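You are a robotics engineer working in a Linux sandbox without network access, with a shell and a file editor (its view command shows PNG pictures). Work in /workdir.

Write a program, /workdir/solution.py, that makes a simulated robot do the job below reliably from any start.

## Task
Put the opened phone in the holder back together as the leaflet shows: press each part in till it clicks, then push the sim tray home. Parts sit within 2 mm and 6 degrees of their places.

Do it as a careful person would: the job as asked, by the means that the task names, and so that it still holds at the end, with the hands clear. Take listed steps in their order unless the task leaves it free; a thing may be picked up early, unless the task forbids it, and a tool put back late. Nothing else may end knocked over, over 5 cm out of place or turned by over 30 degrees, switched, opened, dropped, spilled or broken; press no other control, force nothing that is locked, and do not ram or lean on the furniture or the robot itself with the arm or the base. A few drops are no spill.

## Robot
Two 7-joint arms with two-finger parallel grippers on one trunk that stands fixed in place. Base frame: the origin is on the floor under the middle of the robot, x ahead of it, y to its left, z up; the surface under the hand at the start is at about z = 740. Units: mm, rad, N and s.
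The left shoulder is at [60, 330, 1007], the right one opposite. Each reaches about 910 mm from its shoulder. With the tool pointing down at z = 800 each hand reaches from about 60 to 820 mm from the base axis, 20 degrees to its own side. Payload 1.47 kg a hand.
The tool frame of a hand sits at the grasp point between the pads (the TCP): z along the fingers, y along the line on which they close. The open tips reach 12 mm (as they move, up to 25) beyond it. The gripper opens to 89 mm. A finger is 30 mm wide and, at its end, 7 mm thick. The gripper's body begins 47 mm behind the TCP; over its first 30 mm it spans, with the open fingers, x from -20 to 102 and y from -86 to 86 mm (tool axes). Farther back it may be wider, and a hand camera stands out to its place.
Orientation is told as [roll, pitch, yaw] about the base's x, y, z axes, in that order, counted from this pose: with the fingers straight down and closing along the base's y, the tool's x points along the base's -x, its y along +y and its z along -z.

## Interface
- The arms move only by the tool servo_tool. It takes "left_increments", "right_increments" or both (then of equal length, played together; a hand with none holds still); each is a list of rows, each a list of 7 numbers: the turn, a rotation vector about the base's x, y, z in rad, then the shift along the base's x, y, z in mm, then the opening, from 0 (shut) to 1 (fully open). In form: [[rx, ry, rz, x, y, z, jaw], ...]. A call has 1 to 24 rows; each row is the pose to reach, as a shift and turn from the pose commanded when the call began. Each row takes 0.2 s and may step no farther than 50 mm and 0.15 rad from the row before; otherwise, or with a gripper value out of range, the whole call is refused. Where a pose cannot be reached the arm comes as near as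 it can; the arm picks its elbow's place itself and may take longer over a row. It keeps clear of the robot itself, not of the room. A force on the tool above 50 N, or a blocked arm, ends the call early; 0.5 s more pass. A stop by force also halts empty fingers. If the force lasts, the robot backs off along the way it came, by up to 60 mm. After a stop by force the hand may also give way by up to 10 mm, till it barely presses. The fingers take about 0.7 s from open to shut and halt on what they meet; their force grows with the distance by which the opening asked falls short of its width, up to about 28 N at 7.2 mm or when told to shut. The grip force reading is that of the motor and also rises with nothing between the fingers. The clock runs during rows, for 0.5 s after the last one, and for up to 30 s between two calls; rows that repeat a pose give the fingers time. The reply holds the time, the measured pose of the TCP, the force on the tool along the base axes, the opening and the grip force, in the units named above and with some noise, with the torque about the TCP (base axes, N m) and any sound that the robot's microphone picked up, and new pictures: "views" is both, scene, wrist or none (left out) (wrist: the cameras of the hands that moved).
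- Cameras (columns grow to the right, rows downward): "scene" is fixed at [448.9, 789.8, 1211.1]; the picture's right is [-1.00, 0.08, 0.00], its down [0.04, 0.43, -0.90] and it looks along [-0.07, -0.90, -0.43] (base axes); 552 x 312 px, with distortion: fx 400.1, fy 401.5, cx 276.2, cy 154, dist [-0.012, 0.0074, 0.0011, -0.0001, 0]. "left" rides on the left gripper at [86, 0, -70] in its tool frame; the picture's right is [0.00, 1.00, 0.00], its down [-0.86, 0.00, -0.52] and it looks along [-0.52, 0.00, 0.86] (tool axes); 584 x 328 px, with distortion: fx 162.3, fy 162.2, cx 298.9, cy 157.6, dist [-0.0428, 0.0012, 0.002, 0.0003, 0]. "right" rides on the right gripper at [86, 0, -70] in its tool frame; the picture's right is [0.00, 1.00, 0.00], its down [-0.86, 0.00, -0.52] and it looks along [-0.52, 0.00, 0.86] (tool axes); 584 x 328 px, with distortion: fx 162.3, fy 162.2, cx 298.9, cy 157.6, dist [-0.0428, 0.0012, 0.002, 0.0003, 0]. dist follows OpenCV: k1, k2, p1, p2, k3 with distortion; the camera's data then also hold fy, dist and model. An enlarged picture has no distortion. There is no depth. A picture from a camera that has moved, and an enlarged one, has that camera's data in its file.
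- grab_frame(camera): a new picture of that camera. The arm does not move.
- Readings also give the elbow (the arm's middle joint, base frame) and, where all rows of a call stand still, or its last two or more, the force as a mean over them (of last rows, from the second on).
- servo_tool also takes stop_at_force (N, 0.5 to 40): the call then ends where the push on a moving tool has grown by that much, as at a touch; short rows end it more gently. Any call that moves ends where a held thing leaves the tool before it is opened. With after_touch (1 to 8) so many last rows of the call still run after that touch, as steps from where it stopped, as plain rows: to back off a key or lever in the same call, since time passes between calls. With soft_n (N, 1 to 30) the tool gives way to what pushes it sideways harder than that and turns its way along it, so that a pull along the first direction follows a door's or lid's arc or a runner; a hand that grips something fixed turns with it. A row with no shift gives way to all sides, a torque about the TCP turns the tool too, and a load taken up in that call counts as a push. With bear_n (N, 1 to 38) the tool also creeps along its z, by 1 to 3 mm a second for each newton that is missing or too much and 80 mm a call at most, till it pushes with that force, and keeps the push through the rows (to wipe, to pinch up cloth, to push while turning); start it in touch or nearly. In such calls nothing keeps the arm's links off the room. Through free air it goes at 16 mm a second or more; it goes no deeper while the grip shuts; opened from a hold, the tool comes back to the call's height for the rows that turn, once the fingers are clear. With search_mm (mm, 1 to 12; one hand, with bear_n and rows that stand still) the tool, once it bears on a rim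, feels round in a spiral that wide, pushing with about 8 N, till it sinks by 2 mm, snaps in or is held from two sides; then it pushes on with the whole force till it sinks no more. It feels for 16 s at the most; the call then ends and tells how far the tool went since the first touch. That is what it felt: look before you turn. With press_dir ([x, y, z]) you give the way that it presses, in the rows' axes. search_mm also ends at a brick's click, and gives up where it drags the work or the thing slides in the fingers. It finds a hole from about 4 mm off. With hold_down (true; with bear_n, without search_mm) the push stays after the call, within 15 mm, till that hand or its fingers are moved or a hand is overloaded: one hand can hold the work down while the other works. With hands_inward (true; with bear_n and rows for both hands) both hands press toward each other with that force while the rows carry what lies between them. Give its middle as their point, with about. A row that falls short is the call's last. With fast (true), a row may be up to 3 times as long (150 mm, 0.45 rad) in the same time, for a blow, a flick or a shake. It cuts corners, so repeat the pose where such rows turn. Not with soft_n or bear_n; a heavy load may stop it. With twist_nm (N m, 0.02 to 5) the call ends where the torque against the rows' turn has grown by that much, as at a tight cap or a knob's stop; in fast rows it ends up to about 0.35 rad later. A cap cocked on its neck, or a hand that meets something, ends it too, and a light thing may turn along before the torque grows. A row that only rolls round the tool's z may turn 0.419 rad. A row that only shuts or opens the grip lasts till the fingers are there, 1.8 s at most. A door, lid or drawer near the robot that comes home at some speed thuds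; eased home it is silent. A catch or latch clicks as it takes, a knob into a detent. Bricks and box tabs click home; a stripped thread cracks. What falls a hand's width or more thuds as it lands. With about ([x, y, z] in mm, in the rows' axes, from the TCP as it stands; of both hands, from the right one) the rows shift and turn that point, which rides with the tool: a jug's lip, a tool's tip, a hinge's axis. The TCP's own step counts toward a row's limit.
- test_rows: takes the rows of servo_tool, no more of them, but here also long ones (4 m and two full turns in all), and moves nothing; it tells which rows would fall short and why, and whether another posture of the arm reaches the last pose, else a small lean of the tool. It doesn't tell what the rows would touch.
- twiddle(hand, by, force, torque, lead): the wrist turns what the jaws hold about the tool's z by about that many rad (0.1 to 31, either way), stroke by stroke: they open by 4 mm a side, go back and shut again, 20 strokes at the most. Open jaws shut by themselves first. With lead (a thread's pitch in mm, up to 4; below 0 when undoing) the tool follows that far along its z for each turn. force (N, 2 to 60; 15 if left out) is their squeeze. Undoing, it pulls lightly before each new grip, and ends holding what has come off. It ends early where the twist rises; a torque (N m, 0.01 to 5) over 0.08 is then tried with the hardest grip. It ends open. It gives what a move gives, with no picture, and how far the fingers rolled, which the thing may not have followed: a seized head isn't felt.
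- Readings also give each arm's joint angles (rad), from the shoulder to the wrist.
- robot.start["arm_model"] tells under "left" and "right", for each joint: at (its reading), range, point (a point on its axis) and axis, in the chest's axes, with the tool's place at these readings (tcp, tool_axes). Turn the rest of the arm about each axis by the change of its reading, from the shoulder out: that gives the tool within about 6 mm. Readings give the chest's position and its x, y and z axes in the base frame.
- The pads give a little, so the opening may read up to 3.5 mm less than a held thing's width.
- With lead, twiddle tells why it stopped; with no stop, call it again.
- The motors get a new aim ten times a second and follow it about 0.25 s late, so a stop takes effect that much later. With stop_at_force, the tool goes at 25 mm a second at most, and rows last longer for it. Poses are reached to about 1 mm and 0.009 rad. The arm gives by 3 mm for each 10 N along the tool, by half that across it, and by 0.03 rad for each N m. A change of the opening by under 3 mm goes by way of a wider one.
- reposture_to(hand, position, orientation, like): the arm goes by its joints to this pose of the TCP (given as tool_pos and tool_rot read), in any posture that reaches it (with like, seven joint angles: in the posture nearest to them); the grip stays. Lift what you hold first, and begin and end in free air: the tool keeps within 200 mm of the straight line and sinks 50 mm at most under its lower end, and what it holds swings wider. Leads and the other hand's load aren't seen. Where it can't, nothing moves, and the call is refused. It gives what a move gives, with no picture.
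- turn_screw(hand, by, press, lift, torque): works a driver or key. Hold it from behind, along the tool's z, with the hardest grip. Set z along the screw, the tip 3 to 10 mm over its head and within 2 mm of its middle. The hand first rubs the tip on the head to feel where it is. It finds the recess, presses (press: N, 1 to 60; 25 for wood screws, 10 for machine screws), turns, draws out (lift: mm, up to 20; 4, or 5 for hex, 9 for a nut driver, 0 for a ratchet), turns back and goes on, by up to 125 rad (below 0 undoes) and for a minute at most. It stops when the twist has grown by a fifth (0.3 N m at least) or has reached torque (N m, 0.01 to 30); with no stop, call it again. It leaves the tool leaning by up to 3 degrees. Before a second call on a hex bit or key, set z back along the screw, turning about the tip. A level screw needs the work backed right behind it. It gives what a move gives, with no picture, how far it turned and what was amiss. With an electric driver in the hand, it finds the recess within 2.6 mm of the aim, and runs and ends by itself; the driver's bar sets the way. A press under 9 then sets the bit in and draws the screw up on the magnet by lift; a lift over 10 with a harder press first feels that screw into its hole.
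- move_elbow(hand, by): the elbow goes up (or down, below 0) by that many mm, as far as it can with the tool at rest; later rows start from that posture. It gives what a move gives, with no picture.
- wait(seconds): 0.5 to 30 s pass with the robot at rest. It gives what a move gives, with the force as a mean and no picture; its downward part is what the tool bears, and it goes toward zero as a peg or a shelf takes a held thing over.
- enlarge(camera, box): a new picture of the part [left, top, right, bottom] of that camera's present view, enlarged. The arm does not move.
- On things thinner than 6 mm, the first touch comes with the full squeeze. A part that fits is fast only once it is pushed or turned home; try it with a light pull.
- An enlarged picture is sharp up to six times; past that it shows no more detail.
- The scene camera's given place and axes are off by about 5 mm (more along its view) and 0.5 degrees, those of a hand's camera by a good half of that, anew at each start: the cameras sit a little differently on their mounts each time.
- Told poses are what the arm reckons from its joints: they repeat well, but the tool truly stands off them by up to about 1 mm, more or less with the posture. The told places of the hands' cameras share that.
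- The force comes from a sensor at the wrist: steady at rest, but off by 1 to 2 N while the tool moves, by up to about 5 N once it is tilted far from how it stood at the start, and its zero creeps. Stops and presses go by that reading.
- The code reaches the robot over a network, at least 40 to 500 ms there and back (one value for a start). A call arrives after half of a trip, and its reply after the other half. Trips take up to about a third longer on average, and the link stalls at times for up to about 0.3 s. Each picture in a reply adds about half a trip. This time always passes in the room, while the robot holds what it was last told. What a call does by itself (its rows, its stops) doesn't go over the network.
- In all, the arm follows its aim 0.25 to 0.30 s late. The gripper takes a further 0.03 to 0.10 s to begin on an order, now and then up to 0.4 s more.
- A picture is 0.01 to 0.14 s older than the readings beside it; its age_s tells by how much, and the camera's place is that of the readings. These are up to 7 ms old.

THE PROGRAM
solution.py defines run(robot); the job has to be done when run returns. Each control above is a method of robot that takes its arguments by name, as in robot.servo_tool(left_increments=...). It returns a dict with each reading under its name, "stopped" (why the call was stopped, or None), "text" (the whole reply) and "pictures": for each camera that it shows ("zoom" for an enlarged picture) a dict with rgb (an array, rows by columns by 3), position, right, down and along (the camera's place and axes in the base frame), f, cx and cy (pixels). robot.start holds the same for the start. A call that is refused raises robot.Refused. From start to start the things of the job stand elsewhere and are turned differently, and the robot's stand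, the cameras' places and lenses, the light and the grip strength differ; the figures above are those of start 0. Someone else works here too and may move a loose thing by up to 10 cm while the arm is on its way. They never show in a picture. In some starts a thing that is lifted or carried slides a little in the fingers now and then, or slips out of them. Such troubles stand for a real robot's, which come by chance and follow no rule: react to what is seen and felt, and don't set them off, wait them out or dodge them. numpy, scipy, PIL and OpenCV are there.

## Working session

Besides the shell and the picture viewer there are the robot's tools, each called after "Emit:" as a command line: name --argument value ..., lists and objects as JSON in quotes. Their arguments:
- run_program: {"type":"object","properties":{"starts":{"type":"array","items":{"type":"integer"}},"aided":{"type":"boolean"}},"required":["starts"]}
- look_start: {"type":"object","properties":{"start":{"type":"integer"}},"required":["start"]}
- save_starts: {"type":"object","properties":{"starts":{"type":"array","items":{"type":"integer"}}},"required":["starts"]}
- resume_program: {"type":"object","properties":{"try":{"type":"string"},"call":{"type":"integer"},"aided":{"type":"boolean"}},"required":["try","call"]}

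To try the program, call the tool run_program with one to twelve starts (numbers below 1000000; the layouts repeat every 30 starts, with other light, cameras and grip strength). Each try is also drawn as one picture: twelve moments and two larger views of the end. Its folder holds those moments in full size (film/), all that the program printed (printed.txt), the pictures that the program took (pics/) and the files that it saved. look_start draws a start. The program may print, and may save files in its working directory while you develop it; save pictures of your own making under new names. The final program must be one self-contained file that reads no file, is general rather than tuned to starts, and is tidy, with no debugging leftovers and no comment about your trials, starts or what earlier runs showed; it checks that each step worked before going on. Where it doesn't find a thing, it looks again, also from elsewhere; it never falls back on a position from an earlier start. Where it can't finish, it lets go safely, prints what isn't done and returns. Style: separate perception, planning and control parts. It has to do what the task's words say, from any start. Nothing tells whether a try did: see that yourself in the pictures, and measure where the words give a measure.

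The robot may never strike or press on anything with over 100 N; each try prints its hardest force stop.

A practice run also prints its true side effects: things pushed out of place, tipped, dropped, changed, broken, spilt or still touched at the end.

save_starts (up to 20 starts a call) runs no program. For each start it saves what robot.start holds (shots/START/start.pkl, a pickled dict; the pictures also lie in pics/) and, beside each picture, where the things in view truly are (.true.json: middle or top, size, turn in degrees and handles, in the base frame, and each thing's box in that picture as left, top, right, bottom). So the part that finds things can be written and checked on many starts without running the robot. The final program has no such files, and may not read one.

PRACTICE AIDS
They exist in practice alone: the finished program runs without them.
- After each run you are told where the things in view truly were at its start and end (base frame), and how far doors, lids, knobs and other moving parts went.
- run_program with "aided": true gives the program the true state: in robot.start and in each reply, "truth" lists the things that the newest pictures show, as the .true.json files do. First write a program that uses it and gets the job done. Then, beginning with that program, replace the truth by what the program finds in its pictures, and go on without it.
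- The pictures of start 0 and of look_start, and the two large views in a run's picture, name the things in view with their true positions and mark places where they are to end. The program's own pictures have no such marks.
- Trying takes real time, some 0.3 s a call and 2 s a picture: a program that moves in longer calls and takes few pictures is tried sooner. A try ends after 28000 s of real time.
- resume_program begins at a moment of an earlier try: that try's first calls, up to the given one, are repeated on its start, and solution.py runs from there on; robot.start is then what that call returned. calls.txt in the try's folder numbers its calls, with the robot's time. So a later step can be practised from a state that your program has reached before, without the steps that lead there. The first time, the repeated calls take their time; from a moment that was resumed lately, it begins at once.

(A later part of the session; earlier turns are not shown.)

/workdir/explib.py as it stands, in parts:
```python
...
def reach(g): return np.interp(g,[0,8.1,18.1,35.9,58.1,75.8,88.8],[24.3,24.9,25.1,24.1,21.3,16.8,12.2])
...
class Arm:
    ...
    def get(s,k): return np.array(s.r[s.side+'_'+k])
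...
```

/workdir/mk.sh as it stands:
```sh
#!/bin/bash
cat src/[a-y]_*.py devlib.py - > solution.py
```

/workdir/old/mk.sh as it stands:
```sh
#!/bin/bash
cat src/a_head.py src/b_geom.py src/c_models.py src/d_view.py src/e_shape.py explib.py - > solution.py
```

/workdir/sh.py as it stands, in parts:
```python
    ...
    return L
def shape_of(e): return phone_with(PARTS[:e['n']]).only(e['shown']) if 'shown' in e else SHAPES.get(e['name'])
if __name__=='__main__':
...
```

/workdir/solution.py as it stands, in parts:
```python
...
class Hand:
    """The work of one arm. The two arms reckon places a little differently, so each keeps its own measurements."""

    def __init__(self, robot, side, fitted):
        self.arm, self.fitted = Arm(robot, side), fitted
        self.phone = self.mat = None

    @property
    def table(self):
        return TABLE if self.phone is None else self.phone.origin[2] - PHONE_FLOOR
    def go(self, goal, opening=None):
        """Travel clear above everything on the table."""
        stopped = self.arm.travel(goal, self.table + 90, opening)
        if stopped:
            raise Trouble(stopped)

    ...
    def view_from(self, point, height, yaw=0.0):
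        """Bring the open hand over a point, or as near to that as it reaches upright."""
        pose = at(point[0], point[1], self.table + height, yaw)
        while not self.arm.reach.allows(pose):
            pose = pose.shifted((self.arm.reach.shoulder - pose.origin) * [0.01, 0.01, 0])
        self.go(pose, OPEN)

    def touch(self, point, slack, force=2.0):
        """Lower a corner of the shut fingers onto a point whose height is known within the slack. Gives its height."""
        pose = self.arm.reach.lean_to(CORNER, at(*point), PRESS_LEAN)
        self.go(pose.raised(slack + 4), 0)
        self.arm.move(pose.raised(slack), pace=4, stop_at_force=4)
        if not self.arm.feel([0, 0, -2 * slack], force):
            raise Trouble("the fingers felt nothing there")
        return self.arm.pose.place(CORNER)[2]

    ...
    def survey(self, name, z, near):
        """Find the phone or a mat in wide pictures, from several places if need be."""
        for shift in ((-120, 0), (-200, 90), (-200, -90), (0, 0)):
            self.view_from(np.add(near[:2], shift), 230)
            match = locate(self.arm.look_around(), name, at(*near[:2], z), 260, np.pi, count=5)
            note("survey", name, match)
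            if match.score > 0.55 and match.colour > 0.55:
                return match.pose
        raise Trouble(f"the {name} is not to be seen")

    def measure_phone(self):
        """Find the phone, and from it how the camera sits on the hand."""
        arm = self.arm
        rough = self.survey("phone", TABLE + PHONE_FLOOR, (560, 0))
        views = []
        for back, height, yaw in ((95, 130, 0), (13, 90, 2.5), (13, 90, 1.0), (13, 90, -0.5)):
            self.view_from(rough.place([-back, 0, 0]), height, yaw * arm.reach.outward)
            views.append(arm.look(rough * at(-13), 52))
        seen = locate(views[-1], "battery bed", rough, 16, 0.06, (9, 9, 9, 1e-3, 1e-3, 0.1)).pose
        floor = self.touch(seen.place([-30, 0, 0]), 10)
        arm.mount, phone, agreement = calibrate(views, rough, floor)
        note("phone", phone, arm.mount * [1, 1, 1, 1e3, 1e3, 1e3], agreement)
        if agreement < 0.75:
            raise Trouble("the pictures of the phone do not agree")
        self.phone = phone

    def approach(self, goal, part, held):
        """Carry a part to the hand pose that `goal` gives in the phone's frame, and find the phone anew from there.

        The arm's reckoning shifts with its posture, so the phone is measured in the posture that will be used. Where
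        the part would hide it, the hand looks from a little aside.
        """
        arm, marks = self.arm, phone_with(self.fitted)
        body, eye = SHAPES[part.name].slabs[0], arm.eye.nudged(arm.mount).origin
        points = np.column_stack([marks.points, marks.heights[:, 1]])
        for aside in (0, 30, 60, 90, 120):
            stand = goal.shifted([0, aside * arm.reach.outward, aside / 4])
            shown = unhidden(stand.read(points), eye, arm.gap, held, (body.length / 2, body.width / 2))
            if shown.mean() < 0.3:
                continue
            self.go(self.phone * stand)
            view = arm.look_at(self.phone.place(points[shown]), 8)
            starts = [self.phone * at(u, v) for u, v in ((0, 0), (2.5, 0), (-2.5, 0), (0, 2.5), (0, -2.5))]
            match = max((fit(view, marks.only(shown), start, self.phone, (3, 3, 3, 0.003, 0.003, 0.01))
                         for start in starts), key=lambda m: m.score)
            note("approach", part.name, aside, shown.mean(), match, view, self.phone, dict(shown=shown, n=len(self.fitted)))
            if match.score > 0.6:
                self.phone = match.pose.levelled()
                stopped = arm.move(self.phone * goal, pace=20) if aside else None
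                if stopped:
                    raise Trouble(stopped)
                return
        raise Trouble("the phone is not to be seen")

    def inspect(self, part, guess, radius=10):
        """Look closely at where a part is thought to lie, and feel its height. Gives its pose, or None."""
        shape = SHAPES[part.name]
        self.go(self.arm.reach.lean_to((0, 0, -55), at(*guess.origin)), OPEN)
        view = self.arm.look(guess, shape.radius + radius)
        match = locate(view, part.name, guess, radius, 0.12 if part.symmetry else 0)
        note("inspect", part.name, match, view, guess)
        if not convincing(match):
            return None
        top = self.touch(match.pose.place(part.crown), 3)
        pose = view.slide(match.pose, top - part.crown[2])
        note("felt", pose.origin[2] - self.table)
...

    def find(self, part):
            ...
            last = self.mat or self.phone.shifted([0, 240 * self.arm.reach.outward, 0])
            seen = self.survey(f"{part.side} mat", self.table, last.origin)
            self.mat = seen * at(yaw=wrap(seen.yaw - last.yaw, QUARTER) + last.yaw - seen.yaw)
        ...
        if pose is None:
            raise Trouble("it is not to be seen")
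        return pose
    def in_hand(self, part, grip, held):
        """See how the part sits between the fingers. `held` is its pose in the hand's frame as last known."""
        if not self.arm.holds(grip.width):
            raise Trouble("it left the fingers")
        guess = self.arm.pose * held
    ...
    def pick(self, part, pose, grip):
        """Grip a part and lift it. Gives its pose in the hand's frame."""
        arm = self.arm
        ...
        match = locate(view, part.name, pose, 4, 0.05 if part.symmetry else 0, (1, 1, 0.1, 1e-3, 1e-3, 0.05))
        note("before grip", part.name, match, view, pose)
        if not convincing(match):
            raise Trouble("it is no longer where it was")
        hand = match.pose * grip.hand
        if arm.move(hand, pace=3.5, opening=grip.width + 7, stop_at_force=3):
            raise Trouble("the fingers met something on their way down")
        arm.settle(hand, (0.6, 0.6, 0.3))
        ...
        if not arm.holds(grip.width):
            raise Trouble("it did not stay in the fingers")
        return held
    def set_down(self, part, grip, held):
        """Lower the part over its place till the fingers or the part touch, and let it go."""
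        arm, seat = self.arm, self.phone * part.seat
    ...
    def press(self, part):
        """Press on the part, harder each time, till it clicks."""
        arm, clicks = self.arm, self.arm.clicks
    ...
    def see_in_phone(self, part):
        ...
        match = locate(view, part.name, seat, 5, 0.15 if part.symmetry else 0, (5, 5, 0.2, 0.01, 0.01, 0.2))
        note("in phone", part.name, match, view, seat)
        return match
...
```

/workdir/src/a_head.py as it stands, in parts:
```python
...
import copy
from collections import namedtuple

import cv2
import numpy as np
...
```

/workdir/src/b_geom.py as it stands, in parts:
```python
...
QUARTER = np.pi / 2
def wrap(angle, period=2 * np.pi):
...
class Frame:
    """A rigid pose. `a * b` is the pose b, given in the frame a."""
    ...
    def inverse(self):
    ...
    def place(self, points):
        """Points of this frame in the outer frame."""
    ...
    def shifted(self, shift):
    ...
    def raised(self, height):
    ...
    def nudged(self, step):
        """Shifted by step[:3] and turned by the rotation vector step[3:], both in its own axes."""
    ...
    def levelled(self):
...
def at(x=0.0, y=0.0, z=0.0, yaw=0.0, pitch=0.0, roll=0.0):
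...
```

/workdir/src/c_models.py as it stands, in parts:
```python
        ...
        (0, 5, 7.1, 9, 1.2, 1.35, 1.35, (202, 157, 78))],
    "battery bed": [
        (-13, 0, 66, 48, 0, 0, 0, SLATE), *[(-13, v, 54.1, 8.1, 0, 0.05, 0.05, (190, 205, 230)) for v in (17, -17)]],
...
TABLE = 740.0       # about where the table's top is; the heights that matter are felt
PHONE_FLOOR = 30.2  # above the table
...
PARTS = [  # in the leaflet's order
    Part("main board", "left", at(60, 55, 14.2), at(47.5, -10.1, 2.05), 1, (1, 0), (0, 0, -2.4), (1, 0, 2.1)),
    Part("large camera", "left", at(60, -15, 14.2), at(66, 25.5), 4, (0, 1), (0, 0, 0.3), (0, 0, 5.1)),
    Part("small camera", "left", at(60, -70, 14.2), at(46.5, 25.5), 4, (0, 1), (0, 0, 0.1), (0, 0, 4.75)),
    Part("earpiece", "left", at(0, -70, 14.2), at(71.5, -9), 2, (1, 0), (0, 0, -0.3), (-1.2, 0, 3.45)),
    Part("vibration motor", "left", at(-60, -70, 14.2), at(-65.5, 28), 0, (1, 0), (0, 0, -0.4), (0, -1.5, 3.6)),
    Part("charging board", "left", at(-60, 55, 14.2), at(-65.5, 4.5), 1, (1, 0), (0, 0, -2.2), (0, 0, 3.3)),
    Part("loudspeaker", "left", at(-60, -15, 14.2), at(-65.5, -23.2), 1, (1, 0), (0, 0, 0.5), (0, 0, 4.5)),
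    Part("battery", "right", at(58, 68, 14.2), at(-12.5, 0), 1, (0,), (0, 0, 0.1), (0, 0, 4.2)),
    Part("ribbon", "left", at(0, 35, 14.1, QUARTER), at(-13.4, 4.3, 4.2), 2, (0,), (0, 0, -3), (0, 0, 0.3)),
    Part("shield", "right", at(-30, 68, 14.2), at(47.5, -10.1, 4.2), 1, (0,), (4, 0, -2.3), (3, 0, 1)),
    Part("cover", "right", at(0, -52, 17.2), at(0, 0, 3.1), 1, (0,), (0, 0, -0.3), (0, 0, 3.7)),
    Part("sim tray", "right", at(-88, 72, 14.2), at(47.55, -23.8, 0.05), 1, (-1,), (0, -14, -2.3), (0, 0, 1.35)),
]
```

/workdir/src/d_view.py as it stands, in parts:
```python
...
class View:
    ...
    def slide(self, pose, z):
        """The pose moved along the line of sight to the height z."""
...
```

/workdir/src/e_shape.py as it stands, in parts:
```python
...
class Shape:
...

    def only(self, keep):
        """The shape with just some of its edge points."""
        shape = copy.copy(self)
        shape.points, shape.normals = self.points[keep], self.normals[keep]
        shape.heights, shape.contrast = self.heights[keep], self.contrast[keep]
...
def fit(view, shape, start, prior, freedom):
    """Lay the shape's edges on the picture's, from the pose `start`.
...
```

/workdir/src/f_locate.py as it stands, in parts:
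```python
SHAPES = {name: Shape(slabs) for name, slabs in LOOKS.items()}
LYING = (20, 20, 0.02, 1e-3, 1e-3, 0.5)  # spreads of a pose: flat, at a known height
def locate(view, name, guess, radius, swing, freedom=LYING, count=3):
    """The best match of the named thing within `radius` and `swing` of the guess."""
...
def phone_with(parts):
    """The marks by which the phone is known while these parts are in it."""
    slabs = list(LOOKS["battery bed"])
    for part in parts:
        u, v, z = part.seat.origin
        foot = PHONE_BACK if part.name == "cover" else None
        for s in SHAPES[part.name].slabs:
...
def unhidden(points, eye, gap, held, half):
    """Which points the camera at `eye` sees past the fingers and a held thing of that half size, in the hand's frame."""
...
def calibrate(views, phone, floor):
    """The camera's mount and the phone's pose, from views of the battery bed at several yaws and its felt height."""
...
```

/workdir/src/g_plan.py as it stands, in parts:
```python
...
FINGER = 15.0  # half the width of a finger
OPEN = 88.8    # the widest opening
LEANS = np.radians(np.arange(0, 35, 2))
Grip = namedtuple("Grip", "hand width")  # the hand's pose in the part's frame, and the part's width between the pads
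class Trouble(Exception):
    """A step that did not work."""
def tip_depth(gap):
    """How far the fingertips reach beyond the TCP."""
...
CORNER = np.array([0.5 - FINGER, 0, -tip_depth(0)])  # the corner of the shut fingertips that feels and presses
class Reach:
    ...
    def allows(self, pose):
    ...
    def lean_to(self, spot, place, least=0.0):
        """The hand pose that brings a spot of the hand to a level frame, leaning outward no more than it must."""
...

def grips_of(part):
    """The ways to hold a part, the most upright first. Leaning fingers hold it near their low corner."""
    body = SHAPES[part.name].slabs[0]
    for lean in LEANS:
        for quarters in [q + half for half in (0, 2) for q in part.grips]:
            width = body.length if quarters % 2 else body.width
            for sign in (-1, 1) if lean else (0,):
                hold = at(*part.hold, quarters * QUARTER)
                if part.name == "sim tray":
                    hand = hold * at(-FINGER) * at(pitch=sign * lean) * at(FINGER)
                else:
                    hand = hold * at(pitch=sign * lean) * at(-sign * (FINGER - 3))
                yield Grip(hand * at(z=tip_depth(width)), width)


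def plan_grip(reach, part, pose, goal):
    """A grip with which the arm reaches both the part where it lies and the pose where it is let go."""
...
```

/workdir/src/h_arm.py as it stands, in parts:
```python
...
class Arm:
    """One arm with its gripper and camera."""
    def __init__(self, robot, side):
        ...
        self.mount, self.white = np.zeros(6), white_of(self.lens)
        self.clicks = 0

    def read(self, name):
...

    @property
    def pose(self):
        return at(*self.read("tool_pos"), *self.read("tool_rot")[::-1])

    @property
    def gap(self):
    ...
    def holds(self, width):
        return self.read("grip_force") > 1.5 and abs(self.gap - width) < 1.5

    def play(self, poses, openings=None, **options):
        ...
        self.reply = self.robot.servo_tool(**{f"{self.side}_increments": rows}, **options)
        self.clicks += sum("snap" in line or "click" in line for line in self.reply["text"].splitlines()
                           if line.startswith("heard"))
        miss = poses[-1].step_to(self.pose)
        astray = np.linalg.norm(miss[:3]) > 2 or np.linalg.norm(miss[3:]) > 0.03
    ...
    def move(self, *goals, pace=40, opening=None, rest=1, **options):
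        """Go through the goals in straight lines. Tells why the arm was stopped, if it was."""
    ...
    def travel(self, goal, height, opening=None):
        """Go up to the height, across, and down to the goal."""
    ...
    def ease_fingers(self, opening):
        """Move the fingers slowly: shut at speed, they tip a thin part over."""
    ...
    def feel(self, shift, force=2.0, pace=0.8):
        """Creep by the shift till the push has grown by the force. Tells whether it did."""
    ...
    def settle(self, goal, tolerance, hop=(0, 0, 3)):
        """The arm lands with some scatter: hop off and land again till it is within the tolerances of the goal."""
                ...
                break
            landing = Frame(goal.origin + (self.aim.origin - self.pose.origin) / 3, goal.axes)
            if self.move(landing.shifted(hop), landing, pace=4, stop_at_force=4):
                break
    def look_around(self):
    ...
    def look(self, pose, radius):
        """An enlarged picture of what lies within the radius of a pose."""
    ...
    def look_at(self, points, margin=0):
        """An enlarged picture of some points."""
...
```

```bash
cd /workdir
python3 - <<'E'
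def sub(f,a,b,n=1):
    s=open(f).read(); assert a in s,(f,a); open(f,'w').write(s.replace(a,b,n))
f='src/c_models.py'
for a,b in (('(0, 0, -2.4), (1','(0, 0, -3), (1'),('(0, 0, 0.3), (0, 0, 5.1)','(0, 0, -1.2), (0, 0, 5.1)'),('(0, 0, 0.1), (0, 0, 4.75)','(0, 0, -1.5), (0, 0, 4.75)'),
 ('(0, 0, -0.3), (-1.2','(0, 0, -1.8), (-1.2'),('(0, 0, -0.4), (0, -1.5','(0, 0, -2), (0, -1.5'),('(0, 0, -2.2), (0, 0, 3.3)','(0, 0, -3.5), (0, 0, 3.3)'),('(0, 0, 0.5), (0, 0, 4.5)','(0, 0, -1), (0, 0, 4.5)'),
 ('(0, 0, 0.1), (0, 0, 4.2)','(0, 0, -0.8), (0, 0, 4.2)'),('(0, 0, -3), (0, 0, 0.3)','(0, 0, -4), (0, 0, 0.3)'),('(4, 0, -2.3)','(4, 0, -3.5)'),('(0, 0, -0.3), (0, 0, 3.7)','(0, 0, -1), (0, 0, 3.7)'),('(0, -14, -2.3)','(0, -18, -6)')):
    sub(f,a,b)
open(f,'a').write('COVER, TRAY = PARTS[-2:]\n')
sub('src/e_shape.py','''    def only(self, keep):
        """The shape with just some of its edge points."""
        shape = copy.copy(self)
''','''    def only(self, test):
        """The shape cut down to the points that pass a test."""
        shape, keep = copy.copy(self), test(self.outline)
        shape.spots, shape.tints = self.spots[test(self.spots)], self.tints[test(self.spots)]
''')
sub('src/e_shape.py','''    def only(self, test):''','''    @property
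    def outline(self):
        return np.column_stack([self.points, self.heights[:, 1]])

    def only(self, test):''')
s=open('src/g_plan.py').read()
i=s.index('def grips_of'); j=s.index('def plan_grip')
s=s[:i]+'''def grips_of(part):
    """The ways to hold a part, the best first. Leaning fingers hold it near their low corner."""
    body = SHAPES[part.name].slabs[0]
    for half_turn, lean, quarters, sign in product((0, 2), LEANS, part.grips, (-1, 1)):
        width = body.length if quarters % 2 else body.width
        hold = at(*part.hold, (quarters + half_turn) * QUARTER)
        if part is not TRAY:
            hand = hold * at(pitch=sign * lean) * at(-sign * (FINGER - 3) * (lean > 0))
        elif half_turn == 0 and lean < 0.25:
            hand = (hold * at(-FINGER) * at(pitch=sign * lean) * at(FINGER)).raised(sign * lean * FINGER + lean * 5)
        else:
            continue
        yield Grip(hand * at(z=tip_depth(width)), width)


'''+s[j:]
open('src/g_plan.py','w').write(s)
sub('src/a_head.py','from collections import namedtuple\n','from collections import namedtuple\nfrom itertools import product\n')
sub('src/h_arm.py','''        self.clicks += sum("snap" in line or "click" in line for line in self.reply["text"].splitlines()
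                           if line.startswith("heard"))
''','''        heard = " ".join(line for line in self.reply["text"].splitlines() if line.startswith("heard"))
        if heard or self.reply["stopped"] and "stop_at_force" not in options:
            note("   !", heard, self.reply["stopped"] if "stop_at_force" not in options else "")
        self.clicks += "snap" in heard or "click" in heard
        self.pops += "pop" in heard
''')
sub('src/h_arm.py','self.clicks = 0','self.clicks = self.pops = 0')
E
cat > src/i_job.py <<'E'


# ---------------------------------------------------------------------------------------------------------------------
# The job
# ---------------------------------------------------------------------------------------------------------------------

PRESS_LEAN = 0.35
SQUEEZE = {"battery": 3.5, "cover": 4}
MISS = {}


def note(*words):
    pass


def convincing(match):
    return match.score > 0.6 and match.colour > 0.45


class Hand:
    """The work of one arm. The two arms reckon places a little differently, so each keeps its own measurements."""

    def __init__(self, robot, side, fitted):
        self.arm, self.fitted = Arm(robot, side), fitted
        self.phone = self.mat = None

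    @property
    def table(self):
        return TABLE if self.phone is None else self.phone.origin[2] - PHONE_FLOOR

    def go(self, goal, opening=None):
        """Travel clear above everything on the table."""
        stopped = self.arm.travel(goal, self.table + 76, opening)
        if stopped:
            raise Trouble(stopped)

    def park(self):
        self.go(at(330, 400 * self.arm.reach.outward, self.table + 240), OPEN)

    def view_from(self, point, height, yaw=0.0):
        """Bring the open hand over a point, or as near to that as it reaches upright."""
        pose = at(point[0], point[1], self.table + height, yaw)
        while not self.arm.reach.allows(pose):
            pose = pose.shifted((self.arm.reach.shoulder - pose.origin) * [0.01, 0.01, 0])
        self.go(pose, OPEN)

    def touch(self, point, slack, force=2.0):
        """Lower a corner of the shut fingers onto a point whose height is known within the slack. Gives its height."""
        pose = self.arm.reach.lean_to(CORNER, at(*point), PRESS_LEAN)
        self.go(pose.raised(slack + 4), 0)
        self.arm.move(pose.raised(slack), pace=4, stop_at_force=4)
        if not self.arm.feel([0, 0, -2 * slack], force):
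            raise Trouble("the fingers felt nothing there")
        return self.arm.pose.place(CORNER)[2]

    # --- finding things

    def survey(self, name, z, near):
        """Find the phone or a mat in wide pictures, from several places if need be."""
        for shift in ((-120, 0), (-200, 90), (-200, -90), (0, 0)):
            self.view_from(np.add(near[:2], shift), 230)
            match = locate(self.arm.look_around(), name, at(*near[:2], z), 260, np.pi, count=5)
            note("survey", name, match)
            if match.score > 0.55 and match.colour > 0.55:
                return match.pose
        raise Trouble(f"the {name} is not to be seen")

    def measure_phone(self):
        """Find the phone, and from it how the camera sits on the hand."""
        arm = self.arm
        rough = self.survey("phone", TABLE + PHONE_FLOOR, (560, 0))
        views = []
        for back, height, yaw in ((95, 130, 0), (13, 90, 2.5), (13, 90, 1.0), (13, 90, -0.5)):
            self.view_from(rough.place([-back, 0, 0]), height, yaw * arm.reach.outward)
            views.append(arm.look(rough * at(-13), 52))
        seen = locate(views[-1], "battery bed", rough, 16, 0.06, (9, 9, 9, 1e-3, 1e-3, 0.1)).pose
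        floor = self.touch(seen.place([-30, 0, 0]), 10)
        arm.mount, phone, agreement = calibrate(views, rough, floor)
        note("phone", phone, arm.mount * [1, 1, 1, 1e3, 1e3, 1e3], agreement)
        if agreement < 0.75:
            raise Trouble("the pictures of the phone do not agree")
        self.phone = phone

    def approach(self, goal, part, held):
        """Carry a part to the hand pose that `goal` gives in the phone's frame, and find the phone anew from there.

        The arm's reckoning shifts with its posture, so the phone is measured in the posture that will be used. Where
        the part would hide it, the hand looks from a little aside.
        """
        arm, marks = self.arm, phone_with(self.fitted)
        body, eye = SHAPES[part.name].slabs[0], arm.eye.nudged(arm.mount).origin
        for aside in (0, 30, 60, 90, 120):
            stand = goal.shifted([0, aside * arm.reach.outward, aside / 4])
            shown = marks.only(lambda p: unhidden(stand.read(p), eye, arm.gap, held, (body.length / 2, body.width / 2)))
            if len(shown.points) < 0.3 * len(marks.points):
                continue
            self.go(self.phone * stand)
            view = arm.look_at(self.phone.place(shown.outline), 8)
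            starts = [self.phone * at(u, v) for u, v in ((0, 0), (2.5, 0), (-2.5, 0), (0, 2.5), (0, -2.5))]
            match = max((fit(view, shown, start, self.phone, (3, 3, 3, 0.003, 0.003, 0.01)) for start in starts),
                        key=lambda m: m.score)
            note("approach", part.name, aside, match, view, self.phone, dict(shown=shown.outline, n=len(self.fitted)), arm.read("joint angles")[:2])
            if match.score > 0.5:
                self.phone = match.pose.levelled()
                stopped = arm.move(self.phone * goal, pace=20) if aside else None
                if stopped:
                    raise Trouble(stopped)
                return
        raise Trouble("the phone is not to be seen")

    def inspect(self, part, guess, radius=10):
        """Look closely at where a part is thought to lie, and feel its height. Gives its pose, or None."""
        shape = SHAPES[part.name]
        self.go(self.arm.reach.lean_to((0, 0, -55), at(*guess.origin)), OPEN)
        view = self.arm.look(guess, shape.radius + radius)
        match = locate(view, part.name, guess, radius, 0.12 if part.symmetry else 0, (20, 20, 1, 1e-3, 1e-3, 0.5))
        note("inspect", part.name, match, view, guess)
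        if not convincing(match):
            return None
        top = self.touch(match.pose.place(part.crown), 4.5)
        pose = view.slide(match.pose, top - part.crown[2])
        note("felt", pose.origin[2] - self.table, "seen", match.pose.origin[2] - self.table)
        return fit(view, shape, pose, pose, LYING).pose

    def find(self, part):
        pose = self.mat and self.inspect(part, self.mat * part.rest)
        if pose is None:
            last = self.mat or self.phone.shifted([0, 240 * self.arm.reach.outward, 0])
            seen = self.survey(f"{part.side} mat", self.table, last.origin)
            self.mat = seen * at(yaw=wrap(seen.yaw - last.yaw, QUARTER) + last.yaw - seen.yaw)
            pose = self.inspect(part, self.mat * part.rest)
        if pose is None:
            raise Trouble("it is not to be seen")
        return pose

    def in_hand(self, part, grip, held, sag=0.7):
        """See how the part sits between the fingers. `held` is its pose in the hand's frame as last known."""
        if not self.arm.holds(grip.width):
            raise Trouble("it left the fingers")
        guess = self.arm.pose * held
        view = self.arm.look(guess, SHAPES[part.name].radius + 4)
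        across = abs(held.axes[1, :2])
        freedom = (*(1.5 - across), sag, 0.1, 0.1, 0.02)
        match = locate(view, part.name, guess, 4, 0, freedom)
        note("in hand", part.name, match, view, guess)
        return self.arm.pose.inverse() * match.pose if match.score > 0.5 else held

    def see_in_phone(self, part):
        """Where the part lies, in the frame of its seat."""
        seat = self.phone * part.seat
        view = self.arm.look(seat, SHAPES[part.name].radius + 6)
        match = locate(view, part.name, seat.raised(1), 5, 0.15 if part.symmetry else 0, (5, 5, 0.3, 0.05, 0.05, 0.2))
        note("in phone", part.name, match, view, seat)
        return seat.inverse() * match.pose if match.score > 0.5 else None

    # --- moving things

    def pick(self, part, pose, grip):
        """Grip a part and lift it. Gives its pose in the hand's frame."""
        arm = self.arm
        self.go((pose * grip.hand).raised(16), grip.width + 14)
        view = arm.look(pose, SHAPES[part.name].radius + 5)
        match = locate(view, part.name, pose, 4, 0.05 if part.symmetry else 0, (1, 1, 0.1, 1e-3, 1e-3, 0.05))
        note("before grip", part.name, match, view, pose)
        if not convincing(match):
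            raise Trouble("it is no longer where it was")
        hand = match.pose * grip.hand
        if arm.move(hand, pace=3.5, opening=grip.width + 7, stop_at_force=3):
            raise Trouble("the fingers met something on their way down")
        arm.settle(hand, (0.6, 0.6, 0.5))
        arm.ease_fingers(grip.width - SQUEEZE.get(part.name, 2.5))
        note("grip", arm.gap, arm.read("grip_force"), round(np.degrees(hand.tilt)))
        held = arm.pose.inverse() * match.pose
        held.origin[1] = grip.hand.inverse().origin[1]
        arm.move(hand.raised(4), hand.raised(8), hand.raised(20), pace=12, rest=0)
        if not arm.holds(grip.width):
            raise Trouble("it did not stay in the fingers")
        return held

    def set_down(self, part, grip, held):
        """Lower the part over its place till the fingers or the part touch, and let it go."""
        arm = self.arm
        self.approach((part.seat * grip.hand).raised(14), part, held)
        seat = self.phone * part.seat * at(*MISS.get(part.name, ()))
        now = (arm.pose * self.in_hand(part, grip, held)).levelled()
        hand = at(*seat.origin[:2], now.origin[2] - 3, seat.yaw) * now.inverse() * arm.pose
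        arm.move(hand, pace=4)
        for _ in range(4):
            touched = arm.feel([0, 0, -14], 1.5)
            miss = (arm.pose.origin - hand.origin)[:2]
            note("down", touched, miss, self.phone.read(arm.pose.origin)[2] - (part.seat * grip.hand).origin[2])
            if not arm.holds(grip.width):
                raise Trouble("it left the fingers")
            if np.hypot(*miss) < 0.4:
                break
            arm.move(Frame([*(hand.origin[:2] - miss / 2), arm.pose.origin[2] + 3], hand.axes), pace=4)
        arm.ease_fingers(grip.width + 4)
        arm.move(arm.aim.raised(4), arm.aim.raised(30), pace=16)

    def press(self, part):
        """Press on the part, harder each time, till it clicks."""
        arm, clicks = self.arm, self.arm.clicks
        crown = (self.phone * part.seat).place(part.crown)
        height = self.touch(crown + [0, 0, 1], 4, 3)
        note("press", 3, height - crown[2], arm.clicks - clicks)
        for force in (5, 9, 15):
            if arm.clicks > clicks:
                break
            arm.feel([0, 0, -3 - 0.7 * force], force)
            note("press", force, arm.pose.place(CORNER)[2] - crown[2], arm.clicks - clicks)
        return arm.clicks > clicks

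    def fit_part(self, part):
        pose = self.find(part)
        grip = plan_grip(self.arm.reach, part, pose, self.phone * part.seat)
        self.set_down(part, grip, self.pick(part, pose, grip))
        self.see_in_phone(part)
        return self.press(part)

    # --- the sim tray

    def slide_in(self, grip, held):
        """Feed the held tray into its slot as far as the fingers allow. Gives its pose there."""
        arm = self.arm
        self.approach(MOUTH * at(0, -8) * held.inverse(), TRAY, held)
        held = self.in_hand(TRAY, grip, held, 0.05)
        inward = self.phone.axes[:, 1]
        for height in (0, 0.5, -0.5, 1, -1, 1.5, -1.5):
            hand = self.phone * MOUTH * at(0, -3, height) * held.inverse()
            arm.move(hand, pace=4)
            arm.settle(hand, (0.4, 1, 0.2), hop=-3 * inward)
            blocked = arm.feel(8 * inward, 1.5)
            note("slot", blocked, (self.phone * MOUTH).read((arm.pose * held).origin))
            if not blocked:
                arm.feel(10 * inward, 4, 1.5)
                return arm.pose * held
            arm.move(arm.aim.shifted(-3 * inward), pace=4)
        raise Trouble("it does not enter its slot")

    def push_home(self, tray, lean):
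        """Push on the end of the tray, lightly: a hard push at the phone's side would spring the cover."""
        arm, inward = self.arm, self.phone.axes[:, 1]
        height = self.phone.read(tray.origin)[2] - 0.3
        ready = self.phone * at(TRAY.seat.origin[0], -SIDE - 17, height, -QUARTER, max(lean, 0.3)) * at(*-CORNER)
        arm.move(ready, opening=0, pace=6, rest=4)
        arm.feel(20 * inward, 3, 1.2)
        left = -SIDE - self.phone.read(arm.pose.place(CORNER))[1]
        note("pushed", left, self.phone.read(arm.pose.place(CORNER))[2] - height)
        arm.move(arm.aim.shifted(-10 * inward), pace=8)
        return left < 0.8

    def fit_tray(self):
        arm = self.arm
        pose = self.find(TRAY)
        grip = plan_grip(arm.reach, TRAY, pose, self.phone * MOUTH * at(0, 15))
        tray = self.slide_in(grip, self.pick(TRAY, pose, grip))
        arm.ease_fingers(grip.width + 8)
        arm.move(*(arm.aim.shifted(-back * self.phone.axes[:, 1]) for back in (6, 20)), pace=8)
        view = arm.look(tray, 18)
        match = fit(view, SHAPES[TRAY.name].only(lambda p: p[:, 1] < -8), tray, tray, (1, 2, 0.3, 0.05, 0.02, 0.03))
        note("tail", TRAY.name, match, view, tray)
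        return self.push_home(tray, grip.hand.tilt)
E
cat >> src/c_models.py <<'E'
SIDE = 37.5                         # half the phone's width
MOUTH = TRAY.seat * at(0, -27.4)    # the tray with its nose at the slot
E
python3 - <<'E'
def sub(f,a,b,n=1):
    s=open(f).read(); assert a in s,(f,a); open(f,'w').write(s.replace(a,b,n))
sub('sh.py',".only(e['shown'])",".only(lambda p:(abs(p[:,None]-e['shown']).sum(2)<1e-6).any(1))")
E
cat > tail_full.py <<'E'
def run(robot):
    fitted=[]; H={s:Hand(robot,s,fitted) for s in ('left','right')}
    H['right'].park(); H['left'].measure_phone(); H['left'].park(); H['right'].measure_phone(); cur='right'
    for p in PARTS:
        if p.side!=cur: H[cur].park(); cur=p.side
        print('=====',p.name,robot.start['clock'] if 0 else H[cur].arm.reply['clock'])
        try: ok=H[cur].fit_tray() if p is TRAY else H[cur].fit_part(p)
        except Trouble as t: ok=False; print('TROUBLE',t)
        RES.append(p.name+':'+str(ok)); fitted.append(p)
    H[cur].park(); summary()
E
cat >> devlib.py <<'E'
RES=[]; _print=print; _f=open('notes.txt','w')
def print(*a): _print(*a,file=_f); _f.flush()
def summary(): _print('FAILED',[r for r in RES if 'True' not in r])
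E
./mk.sh < tail_full.py; python3 t2.py | tail -31 | cut -c1-170 | grep -i "none\|si:"
```

```text
27 p   -0   2   0 0.73 0.92 | l   -0   0  -0 1.00 0.76 | p   -2  -6  -0 0.71 0.89 | r   -3  -8  -1 0.92 0.71 la:4/0 ea:8/0 sh:14/0 si:8/-90
```

Emit:
run_program --starts '[3]' --aided true

```text
start 3: the program ran to its end; ended at 645 s after 342 calls; force stops 0; side effects: none; picture: runs/026_start3/film.png
truly, at the start (base frame, mm): loaded sim tray middle [363.0, -233.0, 755.0], turned -77.0 degrees; green main board middle [629.0, 203.0, 755.0], turned -106.0 degrees; large silver camera middle [610.0, 136.0, 757.0], turned -106.0 degrees; small gold camera middle [594.0, 83.0, 756.0], turned -106.0 degrees; black earpiece middle [536.0, 100.0, 756.0], turned -106.0 degrees; round vibration motor middle [479.0, 117.0, 756.0], turned -106.0 degrees; blue charging board middle [514.0, 237.0, 756.0], turned -106.0 degrees; grey loudspeaker middle [494.0, 170.0, 756.0], turned -106.0 degrees; silver phone battery middle [506.0, -204.0, 756.0], turned -77.0 degrees; orange ribbon link middle [566.0, 201.0, 754.0], turned -16.0 degrees; black board shield middle [421.0, -224.0, 755.0], turned -77.0 degrees; teal back cover middle [477.0, -334.0, 759.0], turned -77.0 degrees; blue small parts mat middle [556.0, 167.0, 747.0], turned -106.0 degrees; opened teal phone middle [510.0, -50.0, 772.0], turned -90.0 degrees; blue large parts mat middle [465.0, -283.0, 750.0], turned -77.0 degrees
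truly, at the end (base frame, mm): loaded sim tray middle [558.0, -73.0, 771.0], turned -90.0 degrees; green main board middle [558.0, -59.0, 773.0], turned -89.0 degrees; blue charging board middle [445.0, -45.0, 772.0], turned -91.0 degrees; grey loudspeaker middle [445.0, -73.0, 772.0], turned -90.0 degrees; silver phone battery middle [498.0, -50.0, 772.0], turned -90.0 degrees; orange ribbon link middle [497.0, -45.0, 774.0], turned -95.0 degrees; black board shield middle [557.0, -59.0, 775.0], turned -91.0 degrees; teal back cover middle [510.0, -50.0, 775.0], turned -90.0 degrees; blue large parts mat middle [465.0, -283.0, 750.0], turned -77.0 degrees; blue small parts mat middle [556.0, 167.0, 747.0], turned -106.0 degrees; opened teal phone middle [510.0, -50.0, 772.0], turned -90.0 degrees
FAILED []
```

```bash
cd /workdir
cut -c1-130 runs/026_start3/notes.txt
```

```text
survey phone [505.9 -49.9 770.2  -0.1] s0.79 c0.96
phone [510.48 -48.9  770.4   -0.09] [ 1.47  1.29  5.09 -4.02 -5.39 -1.6 ] 1.00
survey phone [508.2 -50.5 770.2  -0.3] s0.81 c0.96
phone [509.74 -49.61 771.02  -0.33] [-0.34 -0.25  4.43 -2.44 -0.92  6.3 ] 1.00
===== main board 37.8
survey left mat [554.8 167.1 740.2 -16.6] s1.00 c0.77
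inspect main board [ 1.   1.8  0.3  0.  -0.  -0.3] s0.86 c0.90 #0
felt 14.01 seen 14.46
before grip main board [-0.8  0.1  0.1  0.  -0.  -0.1] s0.82 c0.88 #1
grip 32.70 5.0 0
approach main board 0 [0.1 0.2 0.5 0.2 0.  0. ] s1.00 c1.00 [0.87 0.74] #2
in hand main board [-0.3 -0.6  0.6  0.3  0.3 -0.9] s0.90 c0.85 #3
down True [ 0.16 -0.63] 4.61
down True [0.16 0.27] 4.31
in phone main board [-0.1  0.7  1.2  0.  -0.3  0.5] s0.87 c0.82 #4
   ! heard: snap 
press 3 -0.51 1
===== large camera 123.0
inspect large camera [ 1.1  2.   0.1 -0.   0.  -0.1] s0.95 c1.00 #5
felt 13.71 seen 13.79
before grip large camera [ 0.1 -0.  -0.   0.   0.  -0. ] s1.00 c1.00 #6
grip 14.70 7.5 0
approach large camera 0 [ 0.   0.5 -0.6 -0.  -0.1  0. ] s0.94 c0.93 [0.46 0.71] #7
in hand large camera [ 0.9  0.3 -0.7 -0.  -0.6 -0. ] s0.80 c1.00 #8
down True [ 0.48 -0.12] 6.44
down True [-0.42  0.08] 6.54
down True [-0.02  0.08] 6.44
in phone large camera [ 0.5  0.   1.2  0.2 -0.6  0.3] s1.00 c1.00 #9
   ! heard: snap 
press 3 0.27 1
===== small camera 166.1
inspect small camera [ 1.8  2.  -0.5  0.  -0.   0.2] s0.92 c0.94 #10
felt 14.34 seen 13.81
before grip small camera [ 0.1  0.1  0.   0.   0.  -0.3] s1.00 c0.93 #11
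grip 12.00 5.8 0
approach small camera 0 [ 0.1 -0.  -0.1 -0.  -0.  -0. ] s0.95 c0.93 [0.39 0.66] #12
in hand small camera [ 0.4  0.  -0.2  0.7 -0.4 -0.2] s0.78 c0.92 #13
down True [ 0.09 -0.37] 7.04
in phone small camera [ 0.6  0.1  1.2  0.  -0.2  0.5] s0.99 c0.94 #14
   ! heard: snap 
press 3 0.45 1
===== earpiece 201.5
inspect earpiece [ 2.3  2.2 -1.3  0.  -0.  -0. ] s0.94 c0.91 #15
felt 14.46 seen 13.20
before grip earpiece [-0.2 -0.  -0.  -0.   0.   0.1] s1.00 c0.93 #16
grip 7.20 22.6 0
approach earpiece 0 [-0.  -0.2  0.7  0.1 -0.   0.2] s0.95 c0.96 [0.61 0.79] #17
in hand earpiece [-0.2  0.5 -0.   1.3  3.8  0. ] s0.79 c0.92 #18
down True [ 0.29 -0.02] 6.47
in phone earpiece [-0.4  0.5  1.2 -0.1 -0.  -0.4] s0.86 c0.94 #19
   ! heard: snap 
press 3 -0.54 1
===== vibration motor 242.4
inspect vibration motor [ 1.3  1.5  0.   0.  -0.  10.7] s0.92 c0.85 #20
felt 13.88 seen 13.85
before grip vibration motor [-0.1  0.1 -0.   0.   0.  -0.7] s0.97 c0.84 #21
grip 9.90 15.3 0
approach vibration motor 0 [-0.2  0.1 -0.7  0.2 -0.1 -0. ] s0.78 c0.98 [0.47 0.4 ] #22
in hand vibration motor [-0.3  0.6 -0.   0.8 -7.1 -0. ] s0.75 c0.74 #23
down True [-0.2   0.16] 7.29
in phone vibration motor [ 0.2  0.7  1.   0.4 -0.  -2. ] s0.95 c0.86 #24
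   ! heard: snap 
press 3 0.22 1
===== charging board 284.5
inspect charging board [ 0.9  1.4 -0.3 -0.  -0.  -0.2] s0.90 c0.73 #25
felt 13.84 seen 14.27
before grip charging board [-0.4  0.4  0.1  0.   0.   0.1] s0.85 c0.79 #26
grip 18.00 7.5 0
approach charging board 0 [ 0.2 -0.2  0.3  0.2 -0.1  0. ] s0.77 c0.97 [0.44 0.46] #27
in hand charging board [-0.3 -0.5  1.1  0.4  4.9 -0.1] s0.69 c0.58 #28
down True [0.63 0.25] 8.47
down True [-0.47 -0.15] 8.67
down True [ 0.33 -0.05] 8.47
in phone charging board [ 0.3  0.3  1.3  0.7 -0.5 -0.7] s0.83 c0.77 #29
   ! heard: snap 
press 3 -0.42 1
===== loudspeaker 333.5
inspect loudspeaker [ 1.5  1.7 -0.2  0.  -0.   0. ] s0.99 c1.00 #30
felt 14.24 seen 14.04
before grip loudspeaker [-0.4 -0.  -0.   0.   0.  -0. ] s1.00 c1.00 #31
grip 18.00 4.7 0
approach loudspeaker 0 [-0.  -0.3  0.2  0.2 -0.1 -0. ] s0.77 c0.97 [0.43 0.52] #32
in hand loudspeaker [-0.4  0.5  0.5  0.5  3.3 -0.2] s0.98 c1.00 #33
down True [-0.07  0.42] 5.95
down True [ 0.03 -0.68] 5.85
down True [-0.17  0.52] 5.85
down True [ 0.03 -0.98] 5.85
in phone loudspeaker [ 0.4  0.7  1.3  0.2 -0.1 -0.3] s0.91 c1.00 #34
   ! heard: snap 
press 3 -0.15 1
===== battery 73.5
survey right mat [ 463.3 -284.6  740.8 -167.3] s1.00 c0.74
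inspect battery [ 1.5  1.5 -0.9 -0.   0.   0. ] s0.98 c0.97 #35
felt 14.15 seen 13.31
before grip battery [ 0.8 -0.2 -0.3  0.   0.1 -0.1] s0.95 c0.97 #36
grip 57.90 10.4 0
approach battery 0 [ 0.3 -0.1 -0.1 -0.   0.   0.2] s0.71 c0.83 [0.36 0.39] #37
in hand battery [ 0.2 -0.2 -0.1 -0.   0.2 -0.2] s0.94 c0.98 #38
down True [ 0.24 -0.33] 5.82
down True [-0.16  0.47] 6.02
down True [-0.16 -0.53] 6.12
down True [-0.06  0.57] 6.12
in phone battery [ 0.8 -0.3  0.5 -0.1  1.3 -0.2] s0.96 c0.99 #39
   ! heard: snap 
press 3 0.27 1
===== ribbon 389.5
inspect ribbon [ 1.5 -1.1  0.1 -0.   0.   0. ] s1.00 c0.98 #40
felt 13.95 seen 14.05
before grip ribbon [ 0.   0.3  0.1  0.  -0.  -0. ] s0.80 c0.99 #41
grip 12.00 10.3 0
approach ribbon 0 [ 0.3  0.3 -0.5 -0.   0.  -0.1] s0.71 c0.92 [0.79 0.54] #42
in hand ribbon [  0.3   0.3   1.1 -16.1  -0.4  -0.1] s0.82 c0.96 #43
down True [ 0.26 -0.13] 4.39
in phone ribbon [ 0.2 -0.2  1.2  1.1 -0.6 -4.9] s0.84 c0.99 #44
   ! heard: snap 
press 3 0.66 1
===== shield 443.2
inspect shield [ 1.3  1.1 -0.1  0.   0.  -0. ] s0.96 c1.00 #45
felt 14.32 seen 14.19
before grip shield [-0.5 -0.5 -0.2  0.   0.   0. ] s0.85 c1.00 #46
grip 44.10 7.9 0
approach shield 30 [ 0.5  0.3 -1.7  0.  -0.1 -0.1] s0.71 c0.89 [ 2.74 -0.77] #47
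in hand shield [ 0.7  0.1 -0.2  1.  -0.3  0.1] s0.76 c1.00 #48
down True [-0.06 -0.63] 5.90
down True [0.44 0.37] 5.90
down True [-0.36 -0.23] 6.20
down True [-0.36  0.17] 6.00
in phone shield [-1.3 -0.3  1.9 -0.  -0.1 -0.8] s0.80 c1.00 #49
   ! heard: snap 
press 3 1.30 1
===== cover 538.6
inspect cover [ 1.6  0.6 -1.2 -0.   0.   0.1] s0.93 c0.95 #50
felt 18.47 seen 17.81
before grip cover [-0.  -0.1 -0.2 -0.   0.  -0. ] s0.82 c0.92 #51
grip 74.70 11.3 0
approach cover 60 [-0.2 -0.2  0.3 -0.   0.  -0.2] s0.60 c0.87 [ 2.57 -0.66] #52
in hand cover [ 0.3 -0.2 -0.1  0.8 -0.  -0.3] s0.92 c0.84 #53
down True [-0.08  0.15] 3.05
in phone cover [-0.5  0.2  1.  -0.1  0.1  0.1] s0.98 c0.90 #54
   ! heard: snap 
press 3 0.93 1
===== sim tray 578.4
inspect sim tray [ 0.9  0.6 -0.5 -0.  -0.   0. ] s0.96 c1.00 #55
felt 15.24 seen 15.23
before grip sim tray [ 0.8 -0.3  0.  -0.   0.   0.1] s0.98 c1.00 #56
grip 14.70 7.6 0
approach sim tray 0 [ 0.5 -0.2 -0.4  0.1  0.1  0.1] s0.95 c0.91 [ 2.77 -0.66] #57
in hand sim tray [-0.4  0.3  0.  -0.5  1.4 -0.2] s0.91 c1.00 #58
slot True [0.44 2.93 0.28]
slot True [-0.22  3.19  0.34]
slot True [-0.33  0.63 -0.52]
slot False [-0.13  4.69  0.64]
tail sim tray [-0.3  0.9  0.1 -2.3 -0.3  0.3] s0.76 c1.00 #59
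pushed 0.00 -0.13
```

```bash
cd /workdir && python3 sh.py 026 3 1.0 22 37 42 47 52 57 43 44 49
```

```text
(no output)
```

View /workdir/pics/a.png

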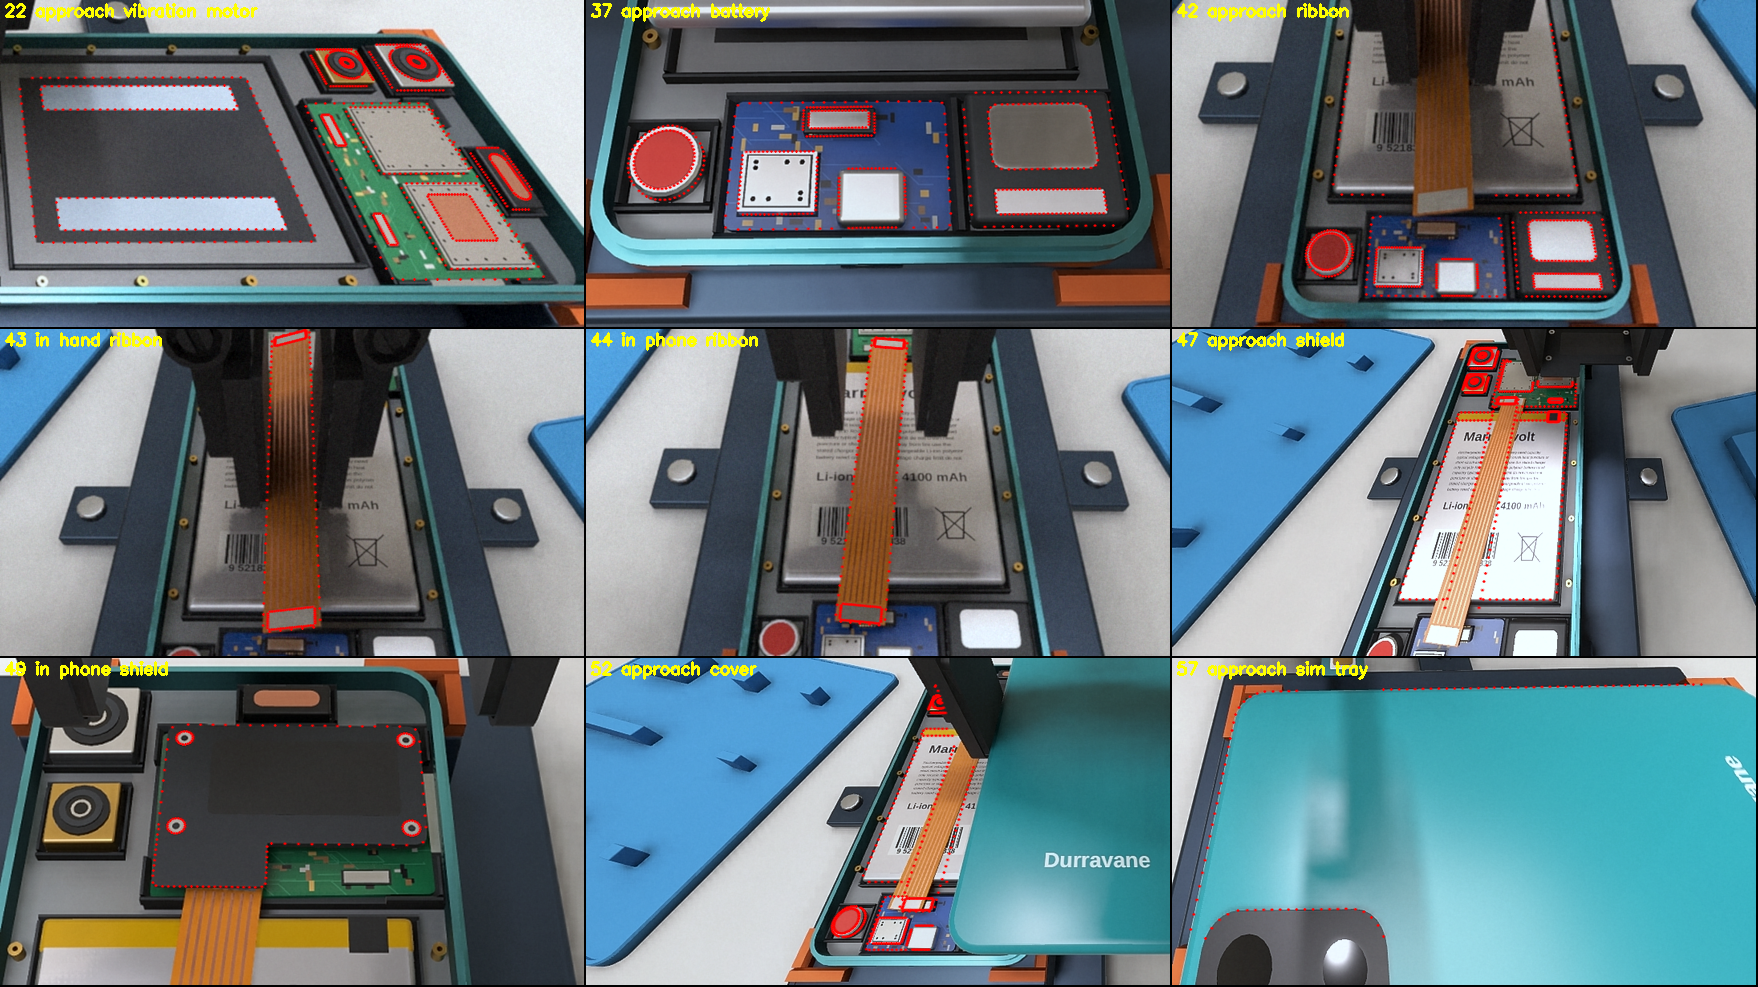

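```bash
cd /workdir && cat > ed.py <<'E'
def sub(f,a,b,n=1):
    f=f if '/' in f or '.' in f else [x for x in __import__('glob').glob('src/*.py') if x[4]==f][0]
    s=open(f).read(); assert a in s,(f,a); open(f,'w').write(s.replace(a,b,n))
E
python3 - <<'E'
from ed import sub
sub('i','''arm.move(Frame([*(hand.origin[:2] - miss / 2), arm.pose.origin[2] + 3], hand.axes), pace=4)''','''arm.move(Frame([*hand.origin[:2], arm.pose.origin[2] + 3], hand.axes), pace=4)''')
sub('h','''            landing = Frame(goal.origin + (self.aim.origin - self.pose.origin) / 3, goal.axes)
            if self.move(landing.shifted(hop), landing, pace=4, stop_at_force=4):''','''            if self.move(goal.shifted(hop), goal, pace=4, stop_at_force=4):''')
sub('f','''    for part in parts:
        u, v, z''','''    for part in (part for part in parts if part is not RIBBON):
        u, v, z''')
sub('c','COVER, TRAY = PARTS[-2:]','RIBBON, SHIELD, COVER, TRAY = PARTS[-4:]')
sub('f','part.name == "cover"','part is COVER')
sub('i','dict(shown=shown.outline, n=len(self.fitted))','dict(shown=shown.outline, n=len(self.fitted), hand=(arm.pose.origin, arm.pose.axes), held=(held.origin, held.axes), gap=arm.gap)')
sub('i','''note("down", touched, miss, self.phone.read(arm.pose.origin)[2] - (part.seat * grip.hand).origin[2])''','''note("down", touched, miss, min(self.phone.read(arm.pose.place([[x, 0, -tip_depth(arm.gap)] for x in (-15, 15)]))[:, 2]))''')
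E
(echo 'MISS.update({"main board":(1.5,0),"large camera":(0,-1.5),"small camera":(1.5,0),"earpiece":(-1.5,0),"vibration motor":(1.1,-1.1),"charging board":(0,1.5),"loudspeaker":(1.5,0),"battery":(0,1.5),"ribbon":(1.5,1),"shield":(-1.5,0),"cover":(0,1.5)})'; cat tail_full.py) | ./mk.sh
```

```text
(no output)
```

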